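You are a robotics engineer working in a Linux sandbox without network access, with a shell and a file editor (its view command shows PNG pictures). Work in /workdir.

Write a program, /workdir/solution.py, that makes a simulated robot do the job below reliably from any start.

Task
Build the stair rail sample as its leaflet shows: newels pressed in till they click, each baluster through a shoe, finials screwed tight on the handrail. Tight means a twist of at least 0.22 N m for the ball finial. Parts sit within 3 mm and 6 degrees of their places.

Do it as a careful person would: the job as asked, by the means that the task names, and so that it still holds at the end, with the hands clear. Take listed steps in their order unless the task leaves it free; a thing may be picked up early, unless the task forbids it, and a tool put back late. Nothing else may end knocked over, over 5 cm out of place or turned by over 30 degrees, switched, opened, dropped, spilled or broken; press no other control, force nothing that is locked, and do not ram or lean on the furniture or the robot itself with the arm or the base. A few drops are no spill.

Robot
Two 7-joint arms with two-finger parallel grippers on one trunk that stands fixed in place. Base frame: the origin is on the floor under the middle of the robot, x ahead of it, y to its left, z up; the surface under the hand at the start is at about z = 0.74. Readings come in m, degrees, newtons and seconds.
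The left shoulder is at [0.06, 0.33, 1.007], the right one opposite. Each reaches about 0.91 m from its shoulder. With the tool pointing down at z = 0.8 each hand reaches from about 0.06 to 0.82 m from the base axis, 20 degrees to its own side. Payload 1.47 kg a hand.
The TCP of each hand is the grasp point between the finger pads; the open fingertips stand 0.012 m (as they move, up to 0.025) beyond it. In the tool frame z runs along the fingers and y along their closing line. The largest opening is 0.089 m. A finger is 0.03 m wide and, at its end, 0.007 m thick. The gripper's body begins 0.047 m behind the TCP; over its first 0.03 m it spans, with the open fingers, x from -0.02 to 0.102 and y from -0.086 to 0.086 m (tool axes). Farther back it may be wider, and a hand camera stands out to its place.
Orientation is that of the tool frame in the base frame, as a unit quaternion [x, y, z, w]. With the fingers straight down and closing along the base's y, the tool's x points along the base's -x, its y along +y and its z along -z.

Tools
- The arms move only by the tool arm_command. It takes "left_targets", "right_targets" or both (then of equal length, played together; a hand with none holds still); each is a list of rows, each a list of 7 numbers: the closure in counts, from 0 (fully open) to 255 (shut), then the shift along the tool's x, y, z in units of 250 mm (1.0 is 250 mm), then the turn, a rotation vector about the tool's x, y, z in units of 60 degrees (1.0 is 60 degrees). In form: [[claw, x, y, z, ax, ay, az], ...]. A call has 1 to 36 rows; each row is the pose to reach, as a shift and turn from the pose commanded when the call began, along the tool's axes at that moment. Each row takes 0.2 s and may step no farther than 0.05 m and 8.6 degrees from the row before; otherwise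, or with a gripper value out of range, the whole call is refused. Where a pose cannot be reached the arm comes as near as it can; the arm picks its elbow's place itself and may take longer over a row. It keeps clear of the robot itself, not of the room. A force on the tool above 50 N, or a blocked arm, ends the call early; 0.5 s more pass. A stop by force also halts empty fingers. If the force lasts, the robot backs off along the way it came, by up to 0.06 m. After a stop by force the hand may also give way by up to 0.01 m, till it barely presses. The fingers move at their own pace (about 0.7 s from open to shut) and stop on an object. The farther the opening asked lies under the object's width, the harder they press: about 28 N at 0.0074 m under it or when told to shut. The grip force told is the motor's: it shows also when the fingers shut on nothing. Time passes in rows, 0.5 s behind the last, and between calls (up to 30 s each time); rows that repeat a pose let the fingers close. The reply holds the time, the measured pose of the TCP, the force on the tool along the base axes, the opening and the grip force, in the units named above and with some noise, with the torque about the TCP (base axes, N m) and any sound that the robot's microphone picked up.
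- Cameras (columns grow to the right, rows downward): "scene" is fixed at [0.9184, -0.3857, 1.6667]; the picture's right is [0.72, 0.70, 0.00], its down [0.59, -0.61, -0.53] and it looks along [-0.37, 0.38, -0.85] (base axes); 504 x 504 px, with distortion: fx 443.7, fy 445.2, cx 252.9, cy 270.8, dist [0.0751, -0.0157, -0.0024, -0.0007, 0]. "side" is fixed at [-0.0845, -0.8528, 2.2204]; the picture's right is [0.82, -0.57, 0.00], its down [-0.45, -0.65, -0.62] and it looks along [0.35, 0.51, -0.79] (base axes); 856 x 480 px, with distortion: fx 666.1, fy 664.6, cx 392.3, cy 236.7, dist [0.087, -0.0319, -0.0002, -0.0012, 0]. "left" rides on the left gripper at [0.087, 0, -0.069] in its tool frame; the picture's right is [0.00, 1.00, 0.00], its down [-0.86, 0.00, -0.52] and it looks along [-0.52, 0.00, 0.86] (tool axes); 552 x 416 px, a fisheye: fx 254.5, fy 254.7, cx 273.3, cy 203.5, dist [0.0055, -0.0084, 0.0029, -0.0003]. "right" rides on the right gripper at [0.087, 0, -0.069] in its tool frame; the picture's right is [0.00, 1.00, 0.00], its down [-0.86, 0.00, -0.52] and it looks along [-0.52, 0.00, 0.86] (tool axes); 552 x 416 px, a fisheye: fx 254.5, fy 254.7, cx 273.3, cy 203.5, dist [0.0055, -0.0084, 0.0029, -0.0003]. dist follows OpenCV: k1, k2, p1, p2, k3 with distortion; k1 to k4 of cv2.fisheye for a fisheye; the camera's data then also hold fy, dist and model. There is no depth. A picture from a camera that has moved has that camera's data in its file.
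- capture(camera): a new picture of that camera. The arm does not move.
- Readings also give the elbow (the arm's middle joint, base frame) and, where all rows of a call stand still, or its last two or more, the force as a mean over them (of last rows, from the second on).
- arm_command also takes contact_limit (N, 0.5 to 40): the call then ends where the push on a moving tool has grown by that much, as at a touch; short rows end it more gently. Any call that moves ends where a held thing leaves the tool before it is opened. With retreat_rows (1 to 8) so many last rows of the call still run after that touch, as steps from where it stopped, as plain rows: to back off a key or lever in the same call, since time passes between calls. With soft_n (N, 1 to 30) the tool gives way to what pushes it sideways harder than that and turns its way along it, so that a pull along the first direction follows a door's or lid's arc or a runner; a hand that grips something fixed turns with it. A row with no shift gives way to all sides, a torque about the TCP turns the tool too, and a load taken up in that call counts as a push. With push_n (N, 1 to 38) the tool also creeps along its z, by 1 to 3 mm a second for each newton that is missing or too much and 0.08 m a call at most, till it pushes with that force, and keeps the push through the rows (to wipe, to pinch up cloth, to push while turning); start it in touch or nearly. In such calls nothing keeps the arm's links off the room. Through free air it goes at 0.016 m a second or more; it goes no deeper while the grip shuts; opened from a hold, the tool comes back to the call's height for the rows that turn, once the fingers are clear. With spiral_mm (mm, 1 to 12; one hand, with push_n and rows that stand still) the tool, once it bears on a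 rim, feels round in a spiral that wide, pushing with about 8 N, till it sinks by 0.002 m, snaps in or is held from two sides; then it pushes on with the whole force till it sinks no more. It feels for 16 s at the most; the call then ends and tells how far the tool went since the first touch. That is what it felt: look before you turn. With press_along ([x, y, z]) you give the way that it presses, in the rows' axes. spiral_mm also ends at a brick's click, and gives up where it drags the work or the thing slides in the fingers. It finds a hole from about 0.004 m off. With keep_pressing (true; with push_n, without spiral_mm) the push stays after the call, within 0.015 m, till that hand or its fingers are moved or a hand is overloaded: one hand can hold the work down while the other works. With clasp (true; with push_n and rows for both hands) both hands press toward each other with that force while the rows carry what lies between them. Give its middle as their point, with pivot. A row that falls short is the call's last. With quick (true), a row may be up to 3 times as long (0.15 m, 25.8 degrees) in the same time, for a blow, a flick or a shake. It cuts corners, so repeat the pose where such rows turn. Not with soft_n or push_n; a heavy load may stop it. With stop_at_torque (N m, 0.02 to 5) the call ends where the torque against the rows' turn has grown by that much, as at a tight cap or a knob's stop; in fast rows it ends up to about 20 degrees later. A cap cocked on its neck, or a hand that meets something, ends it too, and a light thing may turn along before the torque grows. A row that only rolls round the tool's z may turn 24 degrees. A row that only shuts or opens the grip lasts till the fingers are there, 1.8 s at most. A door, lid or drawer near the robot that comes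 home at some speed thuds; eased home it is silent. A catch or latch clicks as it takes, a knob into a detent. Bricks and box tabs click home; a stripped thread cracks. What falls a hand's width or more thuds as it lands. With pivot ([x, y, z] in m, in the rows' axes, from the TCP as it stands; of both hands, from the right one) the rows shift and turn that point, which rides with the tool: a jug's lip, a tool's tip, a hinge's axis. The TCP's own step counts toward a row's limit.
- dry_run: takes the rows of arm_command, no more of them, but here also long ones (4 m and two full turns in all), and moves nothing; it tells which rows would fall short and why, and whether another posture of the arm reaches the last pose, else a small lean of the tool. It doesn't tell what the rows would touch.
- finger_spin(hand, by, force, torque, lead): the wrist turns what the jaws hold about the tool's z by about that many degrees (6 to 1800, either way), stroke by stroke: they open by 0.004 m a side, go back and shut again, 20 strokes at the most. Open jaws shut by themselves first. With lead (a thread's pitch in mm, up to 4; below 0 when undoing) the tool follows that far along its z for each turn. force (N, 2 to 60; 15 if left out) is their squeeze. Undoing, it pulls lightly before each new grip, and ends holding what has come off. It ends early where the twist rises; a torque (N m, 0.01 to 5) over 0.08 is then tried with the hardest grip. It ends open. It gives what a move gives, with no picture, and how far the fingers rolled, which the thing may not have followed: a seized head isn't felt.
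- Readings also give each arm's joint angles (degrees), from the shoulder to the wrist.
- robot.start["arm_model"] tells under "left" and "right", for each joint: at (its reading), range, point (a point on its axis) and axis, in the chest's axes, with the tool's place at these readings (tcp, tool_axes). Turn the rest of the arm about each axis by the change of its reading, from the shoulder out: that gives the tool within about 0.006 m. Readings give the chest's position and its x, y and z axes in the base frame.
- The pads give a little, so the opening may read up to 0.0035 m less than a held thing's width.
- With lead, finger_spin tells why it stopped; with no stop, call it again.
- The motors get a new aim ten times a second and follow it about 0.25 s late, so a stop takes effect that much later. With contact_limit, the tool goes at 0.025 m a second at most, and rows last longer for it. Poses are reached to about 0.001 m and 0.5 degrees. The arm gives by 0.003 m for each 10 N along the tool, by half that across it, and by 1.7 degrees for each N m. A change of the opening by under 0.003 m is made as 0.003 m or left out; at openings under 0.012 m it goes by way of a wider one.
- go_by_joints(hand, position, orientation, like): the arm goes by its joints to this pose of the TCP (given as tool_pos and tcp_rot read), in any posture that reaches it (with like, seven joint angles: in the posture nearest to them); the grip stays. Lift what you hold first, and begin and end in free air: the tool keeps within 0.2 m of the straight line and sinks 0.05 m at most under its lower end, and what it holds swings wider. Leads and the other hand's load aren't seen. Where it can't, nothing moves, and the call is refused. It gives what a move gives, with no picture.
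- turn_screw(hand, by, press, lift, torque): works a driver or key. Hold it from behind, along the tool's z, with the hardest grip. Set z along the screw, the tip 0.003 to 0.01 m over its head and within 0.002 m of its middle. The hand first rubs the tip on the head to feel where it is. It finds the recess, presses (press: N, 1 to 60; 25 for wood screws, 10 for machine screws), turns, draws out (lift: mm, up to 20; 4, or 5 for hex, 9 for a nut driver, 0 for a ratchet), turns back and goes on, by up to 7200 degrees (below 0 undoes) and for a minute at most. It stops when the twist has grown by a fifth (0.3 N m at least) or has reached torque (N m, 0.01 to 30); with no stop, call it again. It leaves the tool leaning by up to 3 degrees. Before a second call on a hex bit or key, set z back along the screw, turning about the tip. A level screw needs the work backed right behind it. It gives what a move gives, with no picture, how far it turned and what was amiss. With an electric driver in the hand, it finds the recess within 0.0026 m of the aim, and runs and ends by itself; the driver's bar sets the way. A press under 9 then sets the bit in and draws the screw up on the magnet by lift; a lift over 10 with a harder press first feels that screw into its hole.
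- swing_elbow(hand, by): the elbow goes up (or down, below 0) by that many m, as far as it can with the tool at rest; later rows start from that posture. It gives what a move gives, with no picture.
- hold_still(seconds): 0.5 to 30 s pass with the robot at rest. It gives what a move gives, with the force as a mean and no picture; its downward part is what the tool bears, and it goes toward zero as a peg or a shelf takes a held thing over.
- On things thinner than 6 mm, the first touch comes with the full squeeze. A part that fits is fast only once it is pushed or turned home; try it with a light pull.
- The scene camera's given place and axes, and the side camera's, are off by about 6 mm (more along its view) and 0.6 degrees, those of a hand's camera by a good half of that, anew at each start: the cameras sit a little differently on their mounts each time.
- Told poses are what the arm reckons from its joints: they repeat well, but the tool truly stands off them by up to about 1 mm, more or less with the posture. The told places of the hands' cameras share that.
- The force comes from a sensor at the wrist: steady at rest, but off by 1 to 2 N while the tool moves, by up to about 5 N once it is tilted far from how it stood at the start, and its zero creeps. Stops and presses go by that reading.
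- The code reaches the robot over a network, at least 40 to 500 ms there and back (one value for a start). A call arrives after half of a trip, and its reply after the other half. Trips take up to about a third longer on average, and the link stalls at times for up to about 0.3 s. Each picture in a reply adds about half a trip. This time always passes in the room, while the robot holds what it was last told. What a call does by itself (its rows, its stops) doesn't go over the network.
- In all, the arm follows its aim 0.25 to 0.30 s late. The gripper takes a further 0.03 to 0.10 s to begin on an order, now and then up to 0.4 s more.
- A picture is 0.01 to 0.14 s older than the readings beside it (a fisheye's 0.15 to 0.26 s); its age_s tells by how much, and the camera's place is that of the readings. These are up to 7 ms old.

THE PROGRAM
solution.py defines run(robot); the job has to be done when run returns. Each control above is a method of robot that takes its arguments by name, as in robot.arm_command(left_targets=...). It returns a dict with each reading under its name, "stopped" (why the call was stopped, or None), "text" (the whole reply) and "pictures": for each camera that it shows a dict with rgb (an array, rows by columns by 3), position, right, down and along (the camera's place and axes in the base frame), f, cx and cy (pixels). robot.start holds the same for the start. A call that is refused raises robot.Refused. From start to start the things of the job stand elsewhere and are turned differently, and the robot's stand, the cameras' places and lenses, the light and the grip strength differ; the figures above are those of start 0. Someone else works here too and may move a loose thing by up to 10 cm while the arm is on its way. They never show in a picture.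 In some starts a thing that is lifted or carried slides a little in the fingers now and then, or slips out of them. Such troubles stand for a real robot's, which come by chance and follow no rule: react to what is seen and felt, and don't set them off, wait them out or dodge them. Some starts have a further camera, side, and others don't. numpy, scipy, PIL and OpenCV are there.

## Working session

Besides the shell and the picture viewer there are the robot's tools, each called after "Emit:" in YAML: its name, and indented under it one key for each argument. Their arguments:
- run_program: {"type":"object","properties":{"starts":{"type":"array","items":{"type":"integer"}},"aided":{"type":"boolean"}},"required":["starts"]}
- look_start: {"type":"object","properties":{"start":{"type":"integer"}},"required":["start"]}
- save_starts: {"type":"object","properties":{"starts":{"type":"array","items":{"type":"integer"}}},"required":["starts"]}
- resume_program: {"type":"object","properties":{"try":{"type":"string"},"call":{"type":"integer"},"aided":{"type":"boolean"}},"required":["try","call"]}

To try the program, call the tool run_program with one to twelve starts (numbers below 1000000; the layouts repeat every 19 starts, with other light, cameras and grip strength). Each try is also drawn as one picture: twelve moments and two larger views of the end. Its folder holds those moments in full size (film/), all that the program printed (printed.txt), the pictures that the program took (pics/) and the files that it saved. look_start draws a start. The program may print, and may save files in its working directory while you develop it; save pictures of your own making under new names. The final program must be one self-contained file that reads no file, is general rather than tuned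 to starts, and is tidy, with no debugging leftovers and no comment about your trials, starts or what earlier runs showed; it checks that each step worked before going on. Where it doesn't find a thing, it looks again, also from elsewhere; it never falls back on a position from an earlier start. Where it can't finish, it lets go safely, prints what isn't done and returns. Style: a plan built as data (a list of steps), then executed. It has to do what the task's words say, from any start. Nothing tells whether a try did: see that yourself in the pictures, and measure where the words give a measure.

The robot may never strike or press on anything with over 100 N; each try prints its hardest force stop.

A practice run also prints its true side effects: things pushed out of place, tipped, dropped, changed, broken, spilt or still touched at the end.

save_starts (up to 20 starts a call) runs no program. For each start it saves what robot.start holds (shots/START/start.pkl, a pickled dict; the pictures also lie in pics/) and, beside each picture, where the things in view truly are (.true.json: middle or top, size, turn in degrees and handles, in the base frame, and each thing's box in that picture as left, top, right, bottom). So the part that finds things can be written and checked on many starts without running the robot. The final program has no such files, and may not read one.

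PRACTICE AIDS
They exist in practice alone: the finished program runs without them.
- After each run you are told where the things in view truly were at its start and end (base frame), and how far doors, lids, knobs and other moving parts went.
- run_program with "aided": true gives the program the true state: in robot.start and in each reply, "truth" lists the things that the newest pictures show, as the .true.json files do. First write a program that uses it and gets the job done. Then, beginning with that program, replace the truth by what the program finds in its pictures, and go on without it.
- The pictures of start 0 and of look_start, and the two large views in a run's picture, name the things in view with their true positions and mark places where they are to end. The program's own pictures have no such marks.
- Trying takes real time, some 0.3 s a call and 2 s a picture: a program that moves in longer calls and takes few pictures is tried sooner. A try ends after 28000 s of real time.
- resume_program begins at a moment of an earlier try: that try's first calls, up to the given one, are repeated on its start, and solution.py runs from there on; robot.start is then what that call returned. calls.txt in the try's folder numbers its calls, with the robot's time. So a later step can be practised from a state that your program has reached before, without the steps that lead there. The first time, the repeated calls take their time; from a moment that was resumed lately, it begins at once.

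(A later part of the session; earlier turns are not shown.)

```bash
cd /workdir; cat src/30_fit.py src/35_find.py
```

```text
# ---------------------------------------------------------------- fitting a drawing to pictures

class Part:
    """A thing in the room. Once built in, it has its place and its seat, its pose on the base.

    It is faint if it was once missed in a picture although it was there.
    """

    def __init__(self, name, shape, pose=None):
        self.name, self.shape, self.pose = name, shape, pose
        self.place, self.seat, self.faint = None, None, False

    @property
    def middle(self):
        return carry(self.pose, self.shape.middle)


class Outline:
    """The edges of a thing that a view should show, with what the picture holds across each of them."""
    STEP = 0.5

    def __init__(self, shape, pose, view, others, reach):
        eye = carry(inverse(pose), view.eye)
        facing = np.einsum("nkj,nj->nk", shape.normals, unit(eye - shape.points))
        front = facing > 0.02
        rim = (front[:, 0] != front[:, 1]) & ~shape.mark
        plain = (shape.stuff != IRON) | (np.linalg.norm(eye - shape.points, axis=1) < 0.15)
        inner = (shape.sharp | shape.mark) & (facing.min(1) > 0.15) & plain
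        keep = np.flatnonzero(rim | inner)
        points = carry(pose, shape.points[keep])
        pixels = view.project(points)
        gripped = (np.abs(carry(inverse(view.tool), points)[:, 1]) < view.opening / 2 + 0.002) & (shape.stuff[keep] != IRON)
        shown = view.shows(pixels[:, None], gripped[:, None])[:, 0] if len(keep) else gripped
        for thing, place in [(shape, pose)] + [(other.shape, other.pose) for other in others]:
            back = inverse(place)
            shown[shown] = ~thing.hides(carry(back, view.eye), carry(back, points[shown]))
        keep, self.points, self.pixels = keep[shown], points[shown], pixels[shown]
        self.count = len(keep)
        if not self.count:
            return
        upward = shape.normals[keep] @ pose[2, :3]
        self.stuff = shape.stuff[keep]
        stepped = (shape.mark[keep] | (np.abs(upward[:, 0] - upward[:, 1]) > 0.6)) & (self.stuff != IRON)
        self.kind = np.where(rim[keep], SILHOUETTE, np.where(stepped, STEP, CREASE))
        side = np.where(rim[keep], front[keep, 1], upward[:, 1] > upward[:, 0] + 0.01).astype(int)
        self.lit = upward[np.arange(self.count), side] > 0.6
        self.motion = np.stack([view.project(self.points + step) - self.pixels for step in np.eye(3) * 1e-4], -1) / 1e-4
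        along, inward = (np.einsum("nij,nj->ni", self.motion, way @ pose[:3, :3].T)
                         for way in (shape.along[keep], shape.into[keep, side]))
        self.weight = np.minimum(np.linalg.norm(along, axis=1) * shape.length[keep] / 3, 1.5)
        along = unit(along)
        self.normal = along[:, ::-1] * [1, -1]
        self.normal *= np.where(np.sum(self.normal * inward, 1) < 0, -1, 1)[:, None]
        self._read(view, along, reach, gripped[shown])

    def _read(self, view, along, reach, gripped):
        offsets = np.arange(-reach - 2, reach + 2.1, self.STEP)
        line = self.pixels[:, None] + offsets[:, None] * self.normal[:, None]
        tones = sum(view.read(view.tones, line + k * along[:, None]) for k in (-1.2, 0, 1.2)) / 3
        light, warmth = np.moveaxis((tones[:, 5:-3] - tones[:, 3:-5]), -1, 0)
        self.inside, outside = stuff_of(tones[:, 8:]), stuff_of(tones[:, :-8])
        rim = np.select([self.stuff[:, None] == k for k in (WOOD, IRON, WHITE)],
                        [np.maximum(warmth, 0) * 1.3 + np.abs(light) * outside[..., 1] + outside[..., 0]
                         * np.hypot(light, warmth) * self.inside[..., 0],
                         np.maximum(-light, 0) * (1 - self.inside[..., 0]),
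                         np.where(self.lit[:, None], np.maximum(light, 0), np.abs(light)) + np.maximum(-warmth, 0)],
                        np.abs(light) + np.maximum(-warmth, 0))
        self.evidence = np.select([self.kind[:, None] == SILHOUETTE, self.kind[:, None] == STEP],
                                  [rim, np.maximum(light, 0)], np.abs(light) * (0.7 + 1.5 * self.inside[..., 1]))
        self.evidence *= view.shows(line[:, 4:-4], gripped[:, None])

    def slopes(self, pivot):
        """How far each edge moves along its normal, in pixels, for a twist about the pivot."""
        push = np.einsum("ni,nij->nj", self.normal, self.motion)
        return np.c_[push, np.cross(self.points - pivot, push)]


def peaks_of(evidence):
    """Offsets (pixels) and strengths (0 to 1) of the edges found along each line."""
    before, here, after = evidence[:, :-2], evidence[:, 1:-1], evidence[:, 2:]
    top = (here > before) & (here >= after)
    fine = np.where(top, (after - before) / (2 * (2 * here - before - after) + 1e-9), 0)
    offsets = (np.arange(here.shape[1]) - here.shape[1] // 2 + fine) * Outline.STEP
    return offsets, np.where(top, here ** 2 / (here ** 2 + 0.07 ** 2), 0)


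def freedom(shifts, turns, axes=np.eye(3)):
    """Columns of twists, one spread long each: shifts (mm) along and turns (degrees) about the axes."""
    spread = np.r_[np.array(shifts) * MM, np.radians(turns)]
    return (np.kron(np.eye(2), axes) * spread)[:, spread > 0]


def on_table(millimetres, degrees, height=0):
    return freedom((millimetres, millimetres, height), (0, 0, degrees))


def outlines(shape, pose, views, others, reach):
    found = [Outline(shape, pose, view, others, reach) for view in views]
    return [outline for outline in found if outline.count]


def gathered(seen, name):
    return np.concatenate([getattr(outline, name) for outline in seen])


def evened(weight, slopes):
    """Weights that give every direction of motion the same say, so that a bar's ends count like its sides."""
    normal = slopes.T @ (slopes * weight[:, None])
    normal += 0.02 * np.trace(normal) / len(normal) * np.eye(len(normal))
    return weight * np.sum(slopes @ np.linalg.inv(normal) * slopes, 1)


def fit(shape, start, views, free, others=(), pivot=None, search=True):
    """The pose near start, within the given freedom, whose edges lie on those in the views."""
    pivot = carry(start, shape.middle) if pivot is None else pivot
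    amounts, pose = np.zeros(free.shape[1]), start
    for stage, width in enumerate((None, 1.5, 0.8) if search else (1.5, 0.8)):
        seen = outlines(shape, pose, views, others, 5 if width else 24)
        if not seen:
            break
        slopes = np.concatenate([outline.slopes(pivot) for outline in seen]) @ free
        evidence, weight = gathered(seen, "evidence"), gathered(seen, "weight")
        if width is None:
            amounts = searched(evidence, slopes, evened(weight, slopes))
        else:
            amounts = amounts + settled(evidence, slopes, weight, amounts, width)
        pose = nudged(start, free @ amounts, pivot)
    return pose


def searched(evidence, slopes, weight):
    """The amounts, out of many tried, that bring most edges onto evidence."""
    rng = np.random.default_rng(0)
    rows, weight = np.unique(rng.choice(len(weight), 600, p=weight / weight.sum()), return_counts=True)
    evidence, slopes = evidence[rows], slopes[rows]
    strength = (evidence ** 2 / (evidence ** 2 + 0.1 ** 2)).astype(np.float32)
    best, middle = np.zeros(slopes.shape[1]), evidence.shape[1] // 2
    for scale, count, blur in ((1.0, 2500, 3.0), (0.3, 500, 2.0), (0.1, 300, 1.0)):
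        smooth = np.pad(cv2.GaussianBlur(strength, (15, 1), blur), ((0, 0), (1, 1)))
        tries = best + scale * np.r_[[best * 0], rng.normal(size=(count, len(best)))]
        index = np.clip(np.round(tries @ slopes.T / Outline.STEP).astype(int) + middle + 1, 0, smooth.shape[1] - 1)
        score = smooth[np.arange(len(weight)), index] @ weight / weight.sum() - 0.004 * np.sum(tries ** 2, 1)
        best = tries[score.argmax()]
    return best


def settled(evidence, slopes, weight, amounts, width):
    """The robust least-squares step that draws each edge to the peaks near it."""
    offsets, strength = peaks_of(evidence)
    step = np.zeros(len(amounts))
    for _ in range(8):
        misses = offsets - (slopes @ step)[:, None]
        belief = strength * np.exp(-0.5 * (misses / width) ** 2)
        belief /= belief.sum(1, keepdims=True) + 0.15
        trust = weight / (2 * width ** 2)
        normal = slopes.T @ (slopes * (belief.sum(1) * trust)[:, None]) + np.eye(len(step))
        step += np.linalg.solve(normal, slopes.T @ (np.sum(belief * misses, 1) * trust) - amounts - step)
    return step


def support(shape, pose, views, others=()):
    """The share of a thing's edges that the views bear out, and how many edges they could show."""
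    seen = outlines(shape, pose, views, others, 3)
    if not seen:
        return 0.0, 0.0
    offsets, strength = peaks_of(gathered(seen, "evidence"))
    borne = (strength * np.exp(-0.5 * (offsets / 1.1) ** 2)).max(1)
    weight, stuff = gathered(seen, "weight"), gathered(seen, "stuff")
    wood, iron, _ = gathered(seen, "inside")[:, 6].T
    colour = np.select([stuff == WOOD, stuff == IRON, stuff == WHITE], [wood, iron, 1 - wood - iron], 1 - wood)
    rim = weight * (gathered(seen, "kind") == SILHOUETTE)
    right_colour = min(1.0, colour @ rim / (rim.sum() + 1e-9) / 0.7)
    say = evened(weight, np.concatenate([outline.slopes(pose[:3, 3])[:, :2] for outline in seen]))
    return float(borne @ say / say.sum() * right_colour), float(weight.sum())


# ---------------------------------------------------------------- finding things

class Rest:
    """One way in which a thing may lie on the table, and the heights (mm) at which it is told best.

    Only in a steady way is a thing ever put down.
    """

    def __init__(self, shape, heights, tipped=0.0, steady=True):
        pose = turn("y", tipped) @ shift(*-shape.middle)
        self.pose = shift(z=TABLE - carry(pose, shape.corners)[:, 2].min()) @ pose
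        self.shape, self.heights, self.steady = shape, heights, steady
        self.turns = shape.turns if tipped % 180 == 0 else 1
        self.reach = np.linalg.norm(carry(self.pose, shape.corners)[:, :2], axis=1).max()

    def at(self, x, y, yaw):
        return shift(x, y) @ turn("z", yaw) @ self.pose

    def stencil(self, height, step):
        """A picture of its section, above 0 within and below 0 in a band around it."""
        half = int(self.reach / step) + 6
        spots = table_grid(step / 3, TABLE + (height - 1) * MM, np.array([[-half - 1 / 3, half + 0.5]] * 2) * step)
        section = self.shape.contains(carry(inverse(self.pose), spots.reshape(-1, 3))).reshape(spots.shape[:2])
        section = section.astype(np.uint8)
        for label in self.shape.labels:
            corners = (carry(self.pose, label) - spots[0, 0])[:, 1::-1] * 3 / step
            cv2.fillConvexPoly(section, corners.round().astype(np.int32), 0)
        band = cv2.dilate(section, cv2.getStructuringElement(cv2.MORPH_ELLIPSE, (19, 19))) - section
        both = section / max(section.sum(), 1) - band / max(band.sum(), 1)
        return 9 * cv2.resize(both.astype(np.float32), (2 * half + 1,) * 2, interpolation=cv2.INTER_AREA)


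# For each shape: the ways in which it is laid out, then the ways in which it may come down after a fall.
RESTS = {
    BASE: ([Rest(BASE, [32])], []),
    HANDRAIL: ([Rest(HANDRAIL, [32])], []),
    SHOE_RAIL: ([Rest(SHOE_RAIL, [16])], []),
    STAND: ([Rest(STAND, [26])], []),
    RACK: ([Rest(RACK, [32])], []),
    LEAFLET: ([Rest(LEAFLET_PICTURE, [42])], []),
    SHOE: ([Rest(SHOE, [8, 16])], [Rest(SHOE, [16], 180), Rest(SHOE, [16], 90, steady=False),
                                   Rest(SHOE, [16], 114)]),
    FINIAL: ([Rest(FINIAL, [16], 88)], [Rest(FINIAL, [8, 32])]),
    WHITE_NEWEL: ([Rest(WHITE_NEWEL, [42], 90), Rest(WHITE_NEWEL, [180], steady=False)], []),
    OAK_NEWEL: ([Rest(OAK_NEWEL, [26], 90), Rest(OAK_NEWEL, [42, 100, 180], steady=False)], []),
    TWISTED: ([], [Rest(TWISTED, [8], 89.5)]),
    KNUCKLE: ([], [Rest(KNUCKLE, [8], 86.5)]),
    **{skirt: ([Rest(skirt, [26])], [Rest(skirt, [26], 180), Rest(skirt, [32], 100)])
       for skirt in (WHITE_SKIRT, OAK_SKIRT)},
}


def clearest(views, point, count):
    """The views that show a point best."""
    def merit(view):
        shown = view.shows(view.project(point)[None, None])[0, 0]
        return (0.2 + shown) * (unit(point - view.eye) @ view.pose[:3, 2]) / np.linalg.norm(point - view.eye)
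    return sorted(views, key=merit, reverse=True)[:count]


class Search:
    """Looks for things in a set of views: stencils on level slices of the room suggest, edges decide."""
    STEP = 0.002

    def __init__(self, views, area=AREA):
        self.views, self.area, self.slices = views, area, {}

    def slice(self, height):
        if height not in self.slices:
            grid = table_grid(self.STEP, TABLE + height * MM, self.area)
            total, weights = 0, 0.02
            for view in self.views:
                pixels = view.project(grid)
                weight = np.clip(-unit(grid - view.eye)[..., 2:] - 0.4, 0, 1) ** 2
                weight *= view.shows(pixels)[..., None]
                total, weights = total + stuff_of(view.read(view.tones, pixels)) * weight, weights + weight
            self.slices[height] = (total / weights).astype(np.float32)
        return self.slices[height]

    def suggestions(self, rest, count, known):
        """Poses away from the known things at which the thing's sections match the slices best."""
        coarse = 2 if rest.reach > 0.13 else 1
        step = self.STEP * coarse
        maps = [np.ascontiguousarray(cv2.blur(self.slice(height), (2 * coarse - 1,) * 2)[::coarse, ::coarse,
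                                                                                         rest.shape.material])
                for height in rest.heights]
        stencils = [rest.stencil(height, step) for height in rest.heights]
        period, size = 360 / rest.turns, stencils[0].shape
        yaws = np.linspace(0, period, int(np.ceil(period / min(15, np.degrees(2 * step / rest.reach)))), False)
        best, best_yaw = np.full(maps[0].shape, -1.0), np.zeros(maps[0].shape)
        for yaw in yaws:
            spin = cv2.getRotationMatrix2D((size[0] // 2, size[0] // 2), yaw, 1)
            score = sum(cv2.filter2D(image, -1, cv2.warpAffine(stencil, spin, size), borderType=cv2.BORDER_REPLICATE)
                        for image, stencil in zip(maps, stencils)) / len(maps)
            best_yaw[score > best], best = yaw, np.maximum(best, score)
        heart = (np.argwhere(stencils[0] > 0).mean(0) - size[0] // 2) * step
        reversed_ = shift(*2 * heart) @ turn("z", 180)
        best[best < cv2.dilate(best, np.ones((7, 7)))] = -1
        for other in known:
            corners = (carry(other.pose, other.shape.corners)[:, :2] - self.area[:, 0]) / step
            cv2.fillConvexPoly(best, cv2.convexHull(corners[:, ::-1].round().astype(np.int32)), -1.0)
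        for _ in range(count):
            u, v = np.unravel_index(best.argmax(), best.shape)
            if best[u, v] < 0.08:
                return
            x, y = self.area[:, 0] + np.array([u, v]) * step
            yield rest.at(x, y, best_yaw[u, v])
            if rest.turns == 1:
                yield shift(x, y) @ turn("z", best_yaw[u, v]) @ reversed_ @ rest.pose
            cv2.circle(best, (int(v), int(u)), int(max(0.02, rest.reach / 3) / step), -1.0, -1)

    def candidates(self, shape, known, fallen=False, count=6):
        """(support, pose) of places where the thing may be, clear of the known things, the best first."""
        found = []
        for rest in RESTS[shape][0] + (RESTS[shape][1] if fallen else []):
            free = [pose for pose in self.suggestions(rest, 5 * count, known) if not overlaps(shape, pose, known)]
            for pose in free[:count * (2 if rest.turns == 1 else 1)]:
                views = clearest(self.views, carry(pose, shape.middle), 6)
                doubt = 8 if shape is LEAFLET else 5
                pose = fit(shape, pose, views, on_table(doubt, np.degrees(doubt * MM / rest.reach)), known)
                if shape is FINIAL and rest.turns == 1:
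                    pose = fit(shape, swung_round(pose, views, known), views, on_table(2, 10), known)
                share, edges = support(shape, pose, views, known)
                found.append((share * min(1, edges / 40) * (1 if rest in RESTS[shape][0] else 0.9), pose))
        return sorted(found, key=lambda item: -item[0])


def swung_round(pose, views, known):
    """A lying finial turned about its ball to where the views show its collar."""
    ball = carry(pose, BALL)
    return max((nudged(pose, np.radians([0, 0, 0, 0, 0, yaw]), ball) for yaw in range(0, 360, 20)),
               key=lambda tried: support(FINIAL, tried, views, known)[0])


# What lies on the table, the most telling first: (name, shape, how many).
KIT = [("base", BASE, 1), ("leaflet", LEAFLET, 1), ("handrail", HANDRAIL, 1), ("shoe rail", SHOE_RAIL, 1),
       ("newel stand", STAND, 1), ("oak newel", OAK_NEWEL, 1), ("rack", RACK, 1),
       ("white newel", WHITE_NEWEL, 1), ("oak skirt", OAK_SKIRT, 1), ("white skirt", WHITE_SKIRT, 1),
       ("finial", FINIAL, 2), ("shoe", SHOE, 4), ("twisted baluster", TWISTED, 2), ("knuckle baluster", KNUCKLE, 2)]
KIT_SIZE = sum(count for _, _, count in KIT)
CONVINCING = 0.38


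def balusters_in(rack, views, known):
    """The balusters, not yet known, that stand in the rack's four holes."""
    found = []
    for x in (-90, -30, 30, 90):
        start, options = rack.pose @ shift(x * MM, 0, 6 * MM), []
        if any(distance(start, part.pose) < 0.01 for part in known):
            continue
        near = clearest(views, carry(start, TWISTED.middle), 8)
        for name, shape in (("twisted baluster", TWISTED), ("knuckle baluster", KNUCKLE)):
            pose = fit(shape, start, near, on_table(1.5, 0.5), known)
            options.append((support(shape, pose, near, known)[0], Part(name, shape, pose)))
        share, part = max(options, key=lambda option: option[0])
        if share > 0.3:
            found.append(part)
    return found


def find_kit(views, known, fallen=False):
    """Adds to the known things whatever the views show of the rest."""
    search = Search(views)
    for name, shape, count in KIT:
        missing = count - sum(part.shape is shape for part in known)
        for share, pose in search.candidates(shape, known, fallen, missing + 6) if missing else []:
            if missing and share > CONVINCING and not overlaps(shape, pose, known):
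                known.append(Part(name, shape, pose))
                missing -= 1
        for rack in [part for part in known if part.shape is shape is RACK]:
            known.extend(balusters_in(rack, views, known))


def overlaps(shape, pose, others, depth=0.01):
    if not others:
        return False
    return gaps(*placed(pose, shape.boxes), joined(placed(o.pose, o.shape.boxes) for o in others)).min() < -depth
```

```bash
cd /workdir; cat src/20_view.py; cat dev/log_hook.py; cat dev/lg.sh; cat dev/x5.py; cat dev/t_route.py
```

```text
# ---------------------------------------------------------------- pictures

def told_pose(picture):
    return frame(squared([picture["right"], picture["down"], picture["along"]]).T, picture["position"])


class View:
    """A hand camera's picture with its place; mount is the camera's own error, colour its white."""

    def __init__(self, picture, tool, opening, mount=np.eye(4), colour=None):
        self.rgb = np.asarray(picture["rgb"], np.float32)
        self.told = told_pose(picture)
        self.focal = np.array([picture["f"], picture["fy"]])
        self.centre = np.array([picture["cx"], picture["cy"]])
        self.lens = np.array(picture["dist"], float)
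        self.tool, self.opening = tool, opening
        self.place(mount)
        self.sight = self._sight()
        self.balance(self.table_colour() if colour is None else colour)

    def place(self, mount):
        self.pose = self.told @ mount
        self.eye = self.pose[:3, 3]

    def project(self, points):
        x, y, z = np.moveaxis((points - self.eye) @ self.pose[:3, :3], -1, 0)
        radius = np.hypot(x, y) + 1e-9
        t = np.minimum(np.arctan2(radius, z), 1.6)
        k, t2 = self.lens, t * t
        scale = t * (1 + t2 * (k[0] + t2 * (k[1] + t2 * (k[2] + t2 * k[3])))) / radius
        return np.stack([x * scale * self.focal[0] + self.centre[0], y * scale * self.focal[1] + self.centre[1]], -1)

    @staticmethod
    def read(image, pixels, mode=cv2.INTER_LINEAR):
        grid = np.asarray(pixels, np.float32)
        values = cv2.remap(image, grid.reshape(len(grid), -1, 2), None, mode)
        return values.reshape(grid.shape[:-1] + image.shape[2:])

    def shows(self, pixels, past_fingers=False):
        """Whether the room is seen at the pixels; what lies between the fingers is not hidden by them."""
        return self.read(self.sight, pixels, cv2.INTER_NEAREST) + past_fingers > 1

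    def _sight(self):
        """What each pixel shows: 0 the lens's rim or the palm, 1 a finger, 2 the room."""
        height, width = self.rgb.shape[:2]
        v, u = np.mgrid[:height, :width]
        free = (np.hypot(u - self.centre[0], v - self.centre[1]) < 0.49 * width).astype(np.uint8)
        free[:2], free[int(0.86 * height):], free[:, :2], free[:, -2:] = 0, 0, 0, 0
        framed = free.copy()
        for row in gripper_rows(self.opening)[:8]:
            spans = [np.linspace(low, high, 4) * MM for low, high in np.reshape(row, (3, 2))]
            pixels = self.project(carry(self.tool, np.array(list(itertools.product(*spans)))))
            cv2.fillConvexPoly(free, cv2.convexHull(pixels.round().astype(np.int32)), 0)
        return cv2.erode(free + framed, np.ones((5, 5), np.uint8))

    def _table_pixels(self):
        pixels = self.project(table_grid(0.008)).reshape(-1, 1, 2)
        colours = self.read(self.rgb, pixels)[self.shows(pixels)] + 1
        return colours[colours.sum(1) > 150] if len(colours) > 200 else self.rgb[self.sight > 1] + 1

    def table_colour(self):
        colours = self._table_pixels()
        warmth = (colours[:, 0] - colours[:, 2]) / colours.sum(1)
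        grey = np.median(colours[warmth < np.percentile(warmth, 20) + 0.05], 0)
        return grey / grey.mean()

    def balance(self, colour):
        """Two channels, lightness and warmth, in which the table reads about (1, 0)."""
        colours = self._table_pixels() / colour
        grey = colours[np.abs(colours[:, 0] - colours[:, 2]) < 0.06 * colours.sum(1)]
        level = np.clip(np.median(grey), 90, 200) if len(grey) > 50 else 140
        red, green, blue = np.moveaxis(self.rgb / (colour * level).astype(np.float32), -1, 0)
        self.tones = cv2.GaussianBlur(np.dstack([(red + green + blue) / 3, red - blue]), (0, 0), 0.6)


def stuff_of(tones):
    """How much lightness and warmth look like wood, iron and white paint, each from 0 to 1."""
    light, warmth = tones[..., 0], tones[..., 1] / (tones[..., 0] + 0.1)
    wood = np.clip((warmth - 0.15) / 0.3, 0, 1)
    iron = np.clip((0.6 - light) / 0.25, 0, 1) * (1 - wood)
    white = np.clip((light - 0.95) / 0.4, 0, 1) * (1 - wood)
    return np.stack([wood, iron, white], -1)


AREA = np.array([[0.2, 1.0], [-0.7, 0.72]])


def table_grid(step, z=TABLE, area=AREA):
    xs, ys = (np.arange(low, high, step, dtype=np.float32) for low, high in area)
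    return np.stack(np.broadcast_arrays(xs[:, None], ys[None], np.float32(z)), -1)


# ---------------------------------------------------------------- calibration of a hand's camera

def table_matches(views, reach):
    """Spots of the table's grain found in two views each: (view, view, ray, ray), rays in camera axes."""
    grid, half, grains, usable = table_grid(MM), 12, [], []
    for view in views:
        pixels = view.project(grid)
        tones = view.read(view.tones, pixels, cv2.INTER_CUBIC)
        rays = unit(grid - view.eye)
        bare = (stuff_of(cv2.GaussianBlur(tones, (0, 0), 1.5))[..., :2].sum(-1) < 0.15) & (rays[..., 2] < -0.6)
        bare &= (rays @ view.pose[:3, 2] > 0.55) & view.shows(pixels)
        usable.append(cv2.erode(bare.astype(np.uint8), np.ones((2 * half + 5,) * 2, np.uint8), borderValue=0))
        light = np.log(np.maximum(tones[..., 0], 0.05))
        grains.append(cv2.GaussianBlur(light, (0, 0), 1) - cv2.GaussianBlur(light, (0, 0), 6))
    found, wide = [], half + reach
    for i, j in itertools.combinations(range(len(views)), 2):
        both = np.pad((usable[i] & usable[j])[wide:-wide, wide:-wide], wide)
        spots = cv2.goodFeaturesToTrack(grains[i], 40, 0.02, 18, mask=both, blockSize=11) if both.any() else None
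        for v, u in ([] if spots is None else spots.reshape(-1, 2).astype(int)):
            offset = peak_offset(cv2.matchTemplate(grains[j][u - wide:u + wide + 1, v - wide:v + wide + 1],
                                                   grains[i][u - half:u + half + 1, v - half:v + half + 1],
                                                   cv2.TM_CCOEFF_NORMED))
            if offset is not None:
                found.append((i, j, carry(inverse(views[i].pose), grid[u, v]),
                              carry(inverse(views[j].pose), grid[u, v] + np.r_[offset, 0] * MM)))
    return found


def peak_offset(match):
    """Where a clear peak of a correlation lies from its middle, or None."""
    a, b = np.unravel_index(match.argmax(), match.shape)
    if match[a, b] < 0.75 or min(a, b) < 1 or max(a, b) > len(match) - 2:
        return None
    m = match[a - 1:a + 2, b - 1:b + 2].astype(float)
    mixed = (m[2, 2] + m[0, 0] - m[2, 0] - m[0, 2]) / 4
    curve = np.array([[m[2, 1] + m[0, 1] - 2 * m[1, 1], mixed], [mixed, m[1, 2] + m[1, 0] - 2 * m[1, 1]]])
    if np.linalg.eigvalsh(curve).max() > -0.02:
        return None
    return np.array([a, b]) - len(match) // 2 - np.linalg.solve(curve, [m[2, 1] - m[0, 1], m[1, 2] - m[1, 0]]) / 2


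def calibrate(views):
    """The camera's mount error that makes all views agree on the table."""
    told, spread = np.array([view.told for view in views]), np.repeat([0.004, 0.008], 3)
    error = np.zeros(6)
    for reach in (16, 5):
        matches = table_matches(views, reach)
        if len(matches) < 60:
            break
        first, second, rays_first, rays_second = (np.array(column) for column in zip(*matches))

        def residuals(scaled):
            poses = told @ nudged(np.eye(4), scaled * spread, np.zeros(3))
            spots = []
            for index, rays in ((first, rays_first), (second, rays_second)):
                eye, way = poses[index, :3, 3], np.einsum("nij,nj->ni", poses[index, :3, :3], rays)
                spots.append(eye[:, :2] + way[:, :2] * ((TABLE - eye[:, 2]) / way[:, 2])[:, None])
            return np.r_[(spots[0] - spots[1]).ravel() / 0.0003, scaled]

        for loss in ("soft_l1", "cauchy"):
            error = least_squares(residuals, error, loss=loss).x
        for view in views:
            view.place(nudged(np.eye(4), error * spread, np.zeros(3)))
    return nudged(np.eye(4), error * spread, np.zeros(3))

# dev only: logs every call, fit and picture
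import pickle,time,traceback,re
_LOG=open('log.txt','w');_S={'n':0,'t':0,'truth':None,'shop':None}
np.set_printoptions(suppress=True,linewidth=200,precision=2)
def log(*a): print(f"[{_S['n']} {_S['t']:.0f}s]",*a,file=_LOG,flush=True)
class _Robot:
    def __init__(s,r): s._r=r; s.start=r.start; s.Refused=r.Refused; s.pics=0
    def __getattr__(s,name):
        f=getattr(s._r,name)
        def call(**kw):
            try: r=f(**kw)
            except s.Refused as e: log('REFUSED',name,e); raise
            _S['n']+=1; _S['t']=r.get('time_s',_S['t'])
            if name=='capture':
                s.pics+=1; _S['pic']=r['pictures'][kw['camera']]; _S['truth']=r.get('truth'); return r
            if name=='hold_still' and kw['seconds']<=0.5: return r
            h=kw.get('hand') or ('left' if 'left_targets' in kw else 'right')
            opt={k:v for k,v in kw.items() if k not in('hand','left_targets','right_targets','position','orientation','like','press_along')}
            extra=[l for l in r['text'].splitlines() if not re.match(r'(time_s|left_|right_|chest|truth)',l)]
            if name=='dry_run': log(name,r['text']); return r
            rows=kw.get(h+'_targets')
            info=f"{len(rows)}r c{rows[-1][0]:.0f} d{np.array(rows[-1][1:4])*250} a{np.linalg.norm(rows[-1][4:])*60:.1f}" if rows else ''
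            if name=='go_by_joints': info=f"dJ{np.abs(np.array(r[h+'_joint angles'])-kw['like']).max():.0f} J{np.round(r[h+'_joint angles']).astype(int)}"
            log(name[:3],h[0],info,opt or '','p',np.array(r[h+'_tool_pos'])*1000,'F',r[h+'_force'],*(['M',r[h+'_wrist_torque']] if np.abs(r[h+'_wrist_torque']).max()>0.15 or name=='finger_spin' else []),'w',r[h+'_grip_width'],'STOP '+str(r['stopped']) if r['stopped'] else '',*extra)
            return r
        return call
_look=Hand.look
def _look2(self):
    v=_look(self);shop=_S['shop'];v.n=_S['n']
    pic={k:x for k,x in _S['pic'].items()}
    pic['rgb']=cv2.imencode('.png',np.asarray(pic['rgb'],np.uint8))[1]
    pickle.dump(dict(pic=pic,hand=self.name,tool=self.tool,opening=self.opening,mount=self.mount,colour=self.colour,truth=_S['truth'],joints=[h.joints for h in shop.hands],
        parts=[(p.name,p.pose,p.seat,p is self.held) for p in shop.parts]),open(f"v{_S['n']:04d}.pkl",'wb'))
    log('look',self.name[0]);return v
Hand.look=_look2
def _planned(name):
    f=getattr(Workshop,name)
    def g(s,place):
        t=time.process_time();m=f(s,place);L=lambda T:int(round(np.degrees(lean_of(T))*np.sign(T[2,0]+1e-9)))
        log('####',name,place.name,place.x,*([m.part.name,m.arm.name,'lean',L(m.take.tool),L(m.leave.tool),f'askew {m.take.askew} w {m.take.width*1000:.0f}/{m.take.opening*1000:.0f} cost {m.cost:.1f} from',m.part.pose[:3,3]*1000,'to',m.leave.pose[:3,3]*1000] if m else ['NONE']),f'{time.process_time()-t:.0f}s');return m
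    setattr(Workshop,name,g)
_planned('direct_move');_planned('detour')
def _truth(part,pose):
    T=[t for t in _S['truth'] or [] if part.name.split()[-1] in t['name'].split()[-1:]]
    if not T: return ''
    m=carry(pose,part.shape.middle);t=min(T,key=lambda t:np.linalg.norm(m-t['centre']))
    yaw=np.degrees(np.arctan2(pose[1,0],pose[0,0]))
    return f"vs truth {(m-t['centre'])*1000} yaw {(yaw-t['yaw']+45)%90-45:.1f} tilt {np.degrees(np.arccos(np.clip(pose[2,2],-1,1))):.1f}/{t['tilt']}"
_refit=Workshop.refit
def _refit2(self,part,views,free,*a,**k):
    before=part.pose;pose,share,edges=_refit(self,part,views,free,*a,**k)
    log('   fit',part.name,'moved',(carry(pose,part.shape.middle)-carry(before,part.shape.middle))*1000,f'{angle_between(pose,before):.1f}deg share {share:.2f}/{edges:.0f}',_truth(part,pose))
    return pose,share,edges
Workshop.refit=_refit2
def _trace(cls,name):
    f=getattr(cls,name)
    def g(self,*a,**k):
        log('==',name,*[getattr(x,'name',x) for x in a if isinstance(x,(str,Part,Hand,Trouble,Place))]);t=time.process_time()
        try: return f(self,*a,**k)
        except Trouble as e: log('TROUBLE in',name,e); raise
    setattr(cls,name,g)
for _n in TRACE if 'TRACE' in globals() else ('build_in','take','put_down','lower','press','screw','search_for','inspect','clear_hands'):
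    if hasattr(Workshop,_n): _trace(Workshop,_n)
_init=Workshop.__init__
def _init2(self,robot): _init(self,robot); _S['shop']=self
Workshop.__init__=_init2
_run=run
def run(robot):
    try: _run(_Robot(robot))
    except Exception as e: log(traceback.format_exc()); print('EXC',repr(e))
    log('end cpu',time.process_time())
#!/bin/bash
# lg.sh run start from to : compact log between call numbers
awk -v a=$3 -v b=$4 '{n=substr($1,2)+0; if ($1 ~ /^\[[0-9]/ && n>=a && n<=b) print}' /workdir/runs/$1_start$2/log.txt | grep -v '\] look' | sed -E 's/ (left|right) joints allow a turn about the tool.s z of: \[[^]]*\]//; s/stopped in row ([0-9]+) \((left|right) hand\): the force on the tool changed by as much as was asked.*/touch@\1/; s/  +/ /g; s/\[ /[/g' | cut -c1-${5:-220}
import sys;sys.path.insert(0,'/workdir/dev')
from x2 import *
def state(run,s,n):
    d=pickle.load(open(f'/workdir/runs/{run:03d}_start{s}/v{n:04d}.pkl','rb'));P=[]
    for name,pose,seat,held in d['parts']:
        p=Part(name,SH[name],pose);p.seat=seat;P.append(p)
    base=[p for p in P if p.name=='base'][0]
    for p in P:
        if p.seat is not None: p.place=min((pl for pl in PLACES if pl.name==p.name),key=lambda pl:abs(pl.x-p.seat[0,3]*1000))
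    return P
def brute(shop,p):
    H=HANDLING[p.shape];others=shop.without(p);around=room_of(others);h=shop.hands[1]
    groups=[g for g in H.groups if abs(g.width-.032)<1e-4];out=[]
    for dy in range(0,360,15):
        pose=p.pose@turn('z',dy);firsts=np.array([pose@g.tools[0] for g in groups]);J,S=h.chain.postures(firsts)
        for g,j,s in zip(groups,J,S):
            if np.isinf(s): continue
            T=pose@g.tools;f,b=hand_gaps(T,0.05,around);ok=f>0.0014
            if not ok.any(): continue
            k=np.argmax(np.where(ok,b,-1));jj,a=h.chain.solve(T[k],j,limits=Chain.EASY)
            out.append((min(b[k],h.link_gaps(jj,around)[0]),dy,(dy+45)%90-45,round(yaw_of(T[k])),lean(T[k]),b[k].round(4),h.link_gaps(jj,around)[0].round(4),a[0],np.degrees(jj[0]).round()))
    for o in sorted(out,key=lambda o:-o[0])[:12]: print(*o[1:])
if __name__=='__main__':
  ims=[]
  for r,shop in (fake_shop(3,state(11,3,214)),fake_shop(8)):
    ims.append(top(shop)[:,500:]);p=max(shop.named('shoe'),key=lambda p:p.pose[0,3]);print(p.pose[:3,3],shop.named('leaflet')[0].pose.round(3)[:2]);brute(shop,p)
  cv2.imwrite('v/a.png',np.hstack(ims))
# offline: a fake robot that only does kinematics, to test planning and routes
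import sys;sys.path.insert(0,'/workdir/dev')
from t_close import *
class Fake:
    class Refused(Exception): pass
    def __init__(s,n):
        s.start=pickle.load(open(f'/workdir/shots/{n}/start.pkl','rb'));s.arms={h:Arm(h,s.start) for h in HANDS};s.t=0;s.legs=0;s.w={h:0.0889 for h in HANDS};s.shop=None
    def reply(s):
        r={'stopped':None,'text':''}
        for h,a in s.arms.items():
            T=a.chain.forward(a.joints)[0][0]
            r.update({h+'_tool_pos':T[:3,3],h+'_tcp_rot':Rotation.from_matrix(T[:3,:3]).as_quat(),h+'_joint angles':np.degrees(a.joints),h+'_grip_width':s.w[h],h+'_force':[0,0,0],h+'_wrist_torque':[0,0,0]})
        return r
    def hold_still(s,seconds): s.t+=seconds+.8; return s.reply()
    def go_by_joints(s,hand,position,orientation,like):
        a=s.arms[hand];q,ok=a.chain.solve(frame(Rotation.from_quat(orientation).as_matrix(),position),np.radians(like));assert ok[0]
        P=a.chain.forward(np.linspace(a.joints,q[0],30))[0][:,:3,3];d=unit(P[-1]-P[0]);off=np.linalg.norm(np.cross(P-P[0],d),axis=1).max();sink=min(P[0,2],P[-1,2])-P[:,2].min()
        if off>0.19 or sink>0.045: print('   wide leg',round(off,2),round(sink,3))
        s.t+=1.2+np.degrees(np.abs(q[0]-a.joints).max())/60;s.legs+=1;a.joints=q[0];return s.reply()
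    def arm_command(s,**k):
        h='left' if 'left_targets' in k else 'right';a=s.arms[h];rows=np.array(k[h+'_targets']);T=a.chain.forward(a.joints)[0][0]
        q=a.chain.follow(a.joints,[T@frame(Rotation.from_rotvec(r[4:]*60,degrees=True).as_matrix(),r[1:4]*.25) for r in rows])
        if q is None: print('   falls short')
        else: a.joints=q[-1]
        s.t+=len(rows)*.2+.8;s.w[h]=0.0889*(1-rows[-1,0]/255)
        if rows[-1,0]==255: s.w[h]=CUR[0].width-.001
        return {**s.reply(),'text':'snap'}
def fake_shop(n,parts=None):
    r=Fake(n);shop=Workshop(r);r.shop=shop;shop.parts=parts or found(n);shop.mark_ground();return r,shop
import types
Hand.look=lambda s:s.wait() or types.SimpleNamespace(tool=s.tool)
Workshop.refit=lambda s,part,*a,**k:(part.pose,0.7,100)
Fake.finger_spin=lambda s,**k:{**s.reply(),'fingers rolled':2000,'stopped':'the twist at the wrist rose to the torque asked for'}
def lean(T): return int(round(np.degrees(np.arccos(np.clip(-T[2,2],-1,1)))*np.sign(T[2,0]+1e-9)))
OUT=[];CUR=[]
_take=Workshop.take
def take(s,hand,part,visit): CUR[:]=[visit];return _take(s,hand,part,visit)
Workshop.take=take
def desc(m,tag,t): OUT.append(f"{m.part.name[:1]}{m.part.name.split()[-1][:2]}{tag}:{m.arm.name[0]}{lean(m.take.tool)},{lean(m.leave.tool)}{'A%d'%m.take.askew if m.take.askew else ''}({m.cost:.1f}{'' if time.time()-t<10 else ' %ds'%(time.time()-t)})")
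_det=Workshop.detour
def det(s,place):
    t=time.time();m=_det(s,place)
    desc(m,'*',t) if m else OUT.append('NO-'+place.name+' %ds'%(time.time()-t));return m
Workshop.detour=det
_dir=Workshop.direct_move
def dire(s,place):
    t=time.time();m=_dir(s,place)
    if m and sys._getframe(2).f_code.co_name=='build_in' and (m.cost>2 or time.time()-t>10): desc(m,'',t)
    return m
Workshop.direct_move=dire
def play(r,shop,label):
    t=time.time();OUT.clear()
    for step in PLAN[1:]:
        try: getattr(shop,step.action)(step.place)
        except Trouble as e:
            OUT.append(f'FAIL[{step}: {e}]')
            for h in shop.hands: h.held=None
            if step.action=='build_in':
              for p in shop.loose_for(step.place,shop.parts)[:1]: p.place=step.place;p.pose=shop.seat_of(p.place);p.seat=inverse(shop.base.pose)@p.pose
    print(label,'sim',round(r.t),'cpu',round(time.time()-t),*OUT,flush=True)
if __name__=='__main__':
  for n in map(int,sys.argv[1:]): play(*fake_shop(n),n)
```

View /workdir/runs/013_start24/film.png

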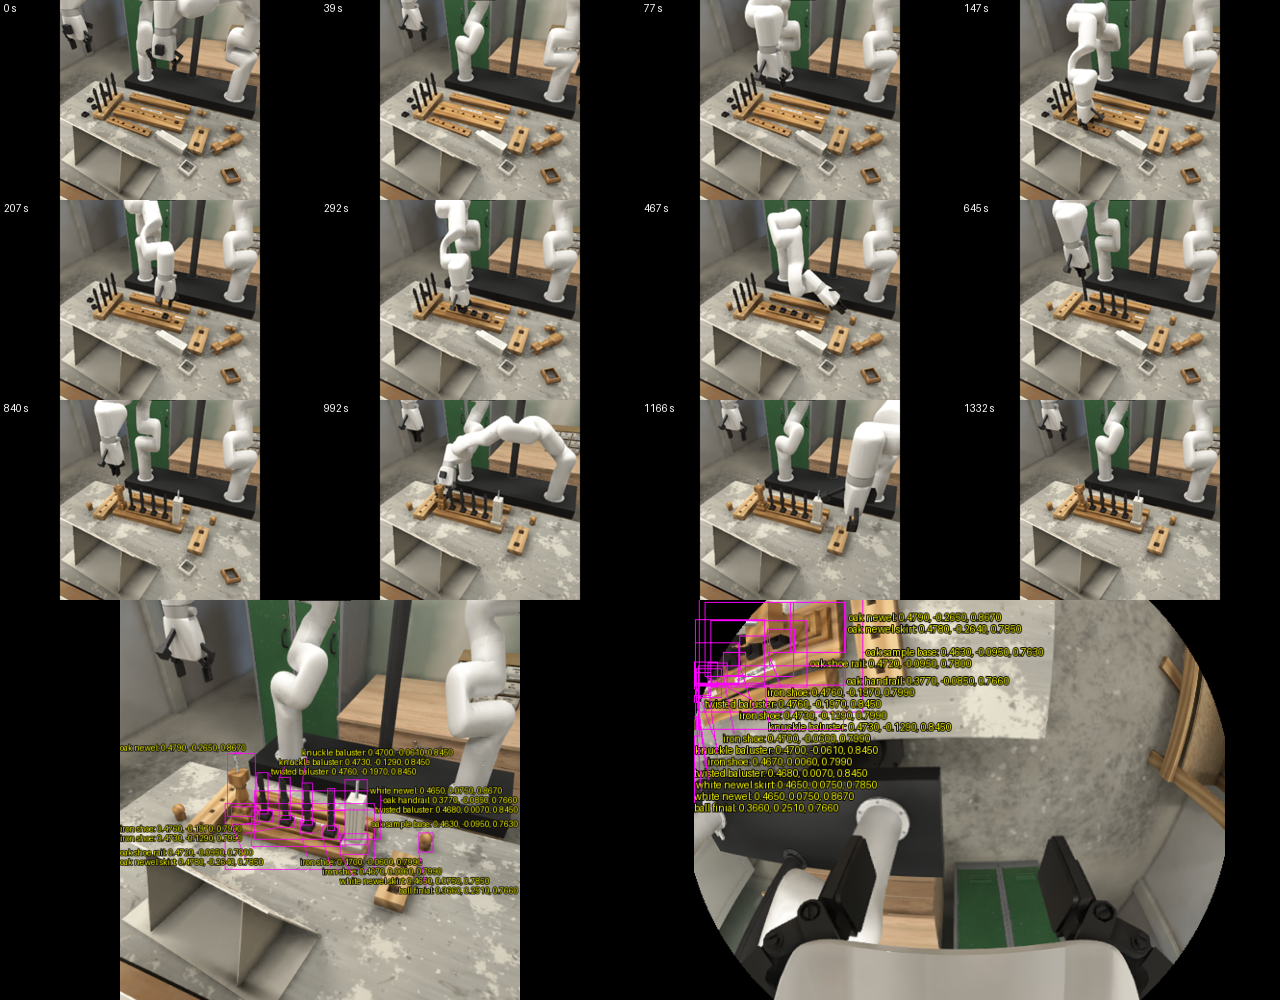

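```bash
cd /workdir; grep -n "handrail" runs/013_start24/log.txt | head -60 | cut -c1-220; grep -n "slipped\|left the tool" runs/01[13]_start*/log.txt | cut -c1-260
```

```text
241:[200 451s] #### direct_move handrail 0 handrail left lean 0 0 askew 0 w 52/62 cost 1.2 from [333.04 -89.15 740.  ] to [471.54 -94.4  930.  ] 0s
548:[444 1004s] == build_in handrail
549:[444 1004s] #### direct_move handrail 0 handrail left lean 0 0 askew 0 w 52/62 cost 1.2 from [333.04 -89.15 740.  ] to [474.14 -95.1  930.  ] 0s
558:[451 1016s] == take left handrail
574:[469 1050s]    fit handrail moved [ 1.08 -0.87  0.28] 0.0deg share 0.70/464 vs truth [ 0.11 -0.02  0.28] yaw -0.2 tilt 0.0/0
579:[474 1060s]    fit handrail moved [-0.27 -0.01  0.64] 0.0deg share 0.82/94 vs truth [-0.16 -0.03  0.92] yaw -0.2 tilt 0.0/0
582:[476 1065s] TROUBLE in build_in the handrail slipped out of the fingers
584:[476 1065s] == search_for handrail
631:[528 1158s] == build_in handrail
632:[528 1158s] #### direct_move handrail 0 NONE 0s
633:[528 1158s] #### detour handrail 0 NONE 1s
634:[528 1158s] TROUBLE in build_in there is no way to bring a handrail
656:[549 1198s]    fit handrail moved [ 2.5  -3.31  0.  ] 0.8deg share 0.38/291 vs truth [-2.12 -2.8  -6.  ] yaw 0.8 tilt 0.0/90
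657:[549 1198s] == build_in handrail
658:[549 1198s] #### direct_move handrail 0 NONE 0s
659:[549 1198s] #### detour handrail 0 NONE 1s
660:[549 1198s] TROUBLE in build_in there is no way to bring a handrail
684:[573 1242s]    fit handrail moved [ 0.25 -2.27  0.  ] 0.3deg share 0.41/253 vs truth [-4.37 -1.77 -6.  ] yaw -0.3 tilt 0.0/90
685:[573 1242s] == build_in handrail
686:[573 1242s] #### direct_move handrail 0 NONE 0s
687:[573 1242s] #### detour handrail 0 NONE 1s
688:[573 1242s] TROUBLE in build_in there is no way to bring a handrail
712:[597 1286s]    fit handrail moved [ 1.28 -1.92  0.  ] 0.7deg share 0.46/289 vs truth [-3.34 -1.41 -6.  ] yaw -0.8 tilt 0.0/90
713:[597 1286s] == build_in handrail
714:[597 1286s] #### direct_move handrail 0 NONE 0s
715:[597 1286s] #### detour handrail 0 NONE 1s
716:[597 1286s] TROUBLE in build_in there is no way to bring a handrail
738:[618 1326s]    fit handrail moved [ 2.96 -2.87  0.  ] 0.2deg share 0.44/294 vs truth [-1.66 -2.36 -6.  ] yaw -0.3 tilt 0.0/90
739:[618 1326s] == build_in handrail
740:[618 1326s] #### direct_move handrail 0 NONE 0s
741:[618 1326s] #### detour handrail 0 NONE 1s
742:[618 1326s] TROUBLE in build_in there is no way to bring a handrail
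runs/011_start14/log.txt:133:[95 142s] go_ r dJ11 J[-19  27   0 111   0  42 -14]  p [ 572.1 -511.7  793.9] F [0.1, -0.2, 0.2] w 0.0 STOP stopped (right hand): the held thing left the tool; the commanded pose is now the measured one stopped (right hand): the he
runs/011_start14/log.txt:134:[95 142s] TROUBLE in build_in the shoe slipped out of the fingers
runs/013_start22/log.txt:137:[126 251s] go_ r dJ16 J[  2  -8   0 137   0  48  34]  p [ 469.  -316.   903.8] F [-1.0, 0.3, 4.9] M [-0.05, -0.19, -0.06] w 0.0 STOP stopped (right hand): the held thing left the tool; the commanded pose is now the measured one sto
runs/013_start22/log.txt:138:[126 251s] TROUBLE in build_in the shoe slipped out of the fingers
runs/013_start24/log.txt:581:[476 1065s] go_ l dJ2 J[ 56   4   2 101   0  75 -30]  p [ 331.7  -91.  1038.4] F [-0.1, -0.4, -0.4] w 0.0 STOP stopped (left hand): the held thing left the tool; the commanded pose is now the measured one heard: thud stopped (left 
runs/013_start24/log.txt:582:[476 1065s] TROUBLE in build_in the handrail slipped out of the fingers
```

```bash
cd /workdir; cat dev/x2.py; cat dev/t_close.py | head -60
```

```text
import sys;sys.path.insert(0,'/workdir/dev')
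from t_route import *
def top(shop,extra=(),name='v/a.png'):
    im=np.full((900,1300,3),255,np.uint8);P=lambda p:np.stack([650-p[...,1]*900,950-p[...,0]*900],-1).astype(np.int32)
    for p in shop.parts:
        for T,h in zip(*placed(p.pose,p.shape.boxes)):
            c=carry(T,np.array(list(itertools.product((-1,1),repeat=3)))*h);cv2.polylines(im,[cv2.convexHull(P(c))],True,(0,0,0),1)
        cv2.putText(im,p.name,tuple(P(p.middle).tolist()),0,.4,(0,0,255),1)
    for h in shop.hands: cv2.circle(im,tuple(P(h.chain.shoulder).tolist()),8,(255,0,0),-1)
    if shop.ground is not None: cv2.polylines(im,[P(shop.ground[:,0])],True,(0,200,0),1)
    return im
if __name__=='__main__':
  ims=[]
  for n,x in ((0,.82),(8,.85)):
    r,shop=fake_shop(n);shop.mark_ground();ims.append(top(shop)[:,500:])
    for p in shop.named('shoe'):
        if p.pose[0,3]<x: continue
        here=Site(p.shape,p.pose,shop.without(p));h=shop.hands[1];R=here.reach(h)
        for key in R:
            tools=here.tools(key);op=0.042
            j,a=h.chain.solve(tools,np.tile(R[key][0],(len(tools),1)),limits=Chain.EASY)
            f,b=hand_gaps(tools,op,here.close);lg=h.link_gaps(j,here.around)
            ok=f>0.0014
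            if ok.any(): print(n,key,lean(tools[0]),np.degrees(j[0]).round(),'body',b[ok].max().round(4),'link',lg[ok].max().round(4))
  cv2.imwrite('v/a.png',np.hstack(ims))
import sys;sys.path.insert(0,'/workdir/dev')
from dr import *
from t_find import ORDER,yaw_part
SH={n:s for n,s,_ in ORDER}
def found(s): return [Part(n,SH[n],p) for n,p in pickle.load(open(f'/workdir/sv/found{s}.pkl','rb'))]
_c={}
def close(s,name):
    if s not in _c: _c[s]=pickle.load(open(f'/workdir/sv/cal{s}.pkl','rb'))
    f=f'/workdir/runs/005_start{s}/{name}.pkl';h=load_view(f).hand[0].upper()
    return load_view(f,*_c[s][h][:2])
def show(s,pname,names,idx=0,scale=3,crop=(600,450),gam=1,free=None,pose=None):
    P=found(s);part=[p for p in P if p.name==pname][idx];oth=[p for p in P if p is not part and p.name!='rack'];ims=[]
    vs=[close(s,n) for n in names]
    p0=part.pose if pose is None else pose
    for v in vs:
        p=fit(part.shape,p0,[v],on_table(3,3) if free is None else free,oth)
        print(pname,v.name[-12:],np.round((p[:3,3]-p0[:3,3])*1000,1),round(angle_between(p,p0),1),np.round(support(part.shape,p,[v],oth),2))
        ims.append(draw(v,[(part.shape,p)],scale,crop,oth,gam))
    return ims
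```

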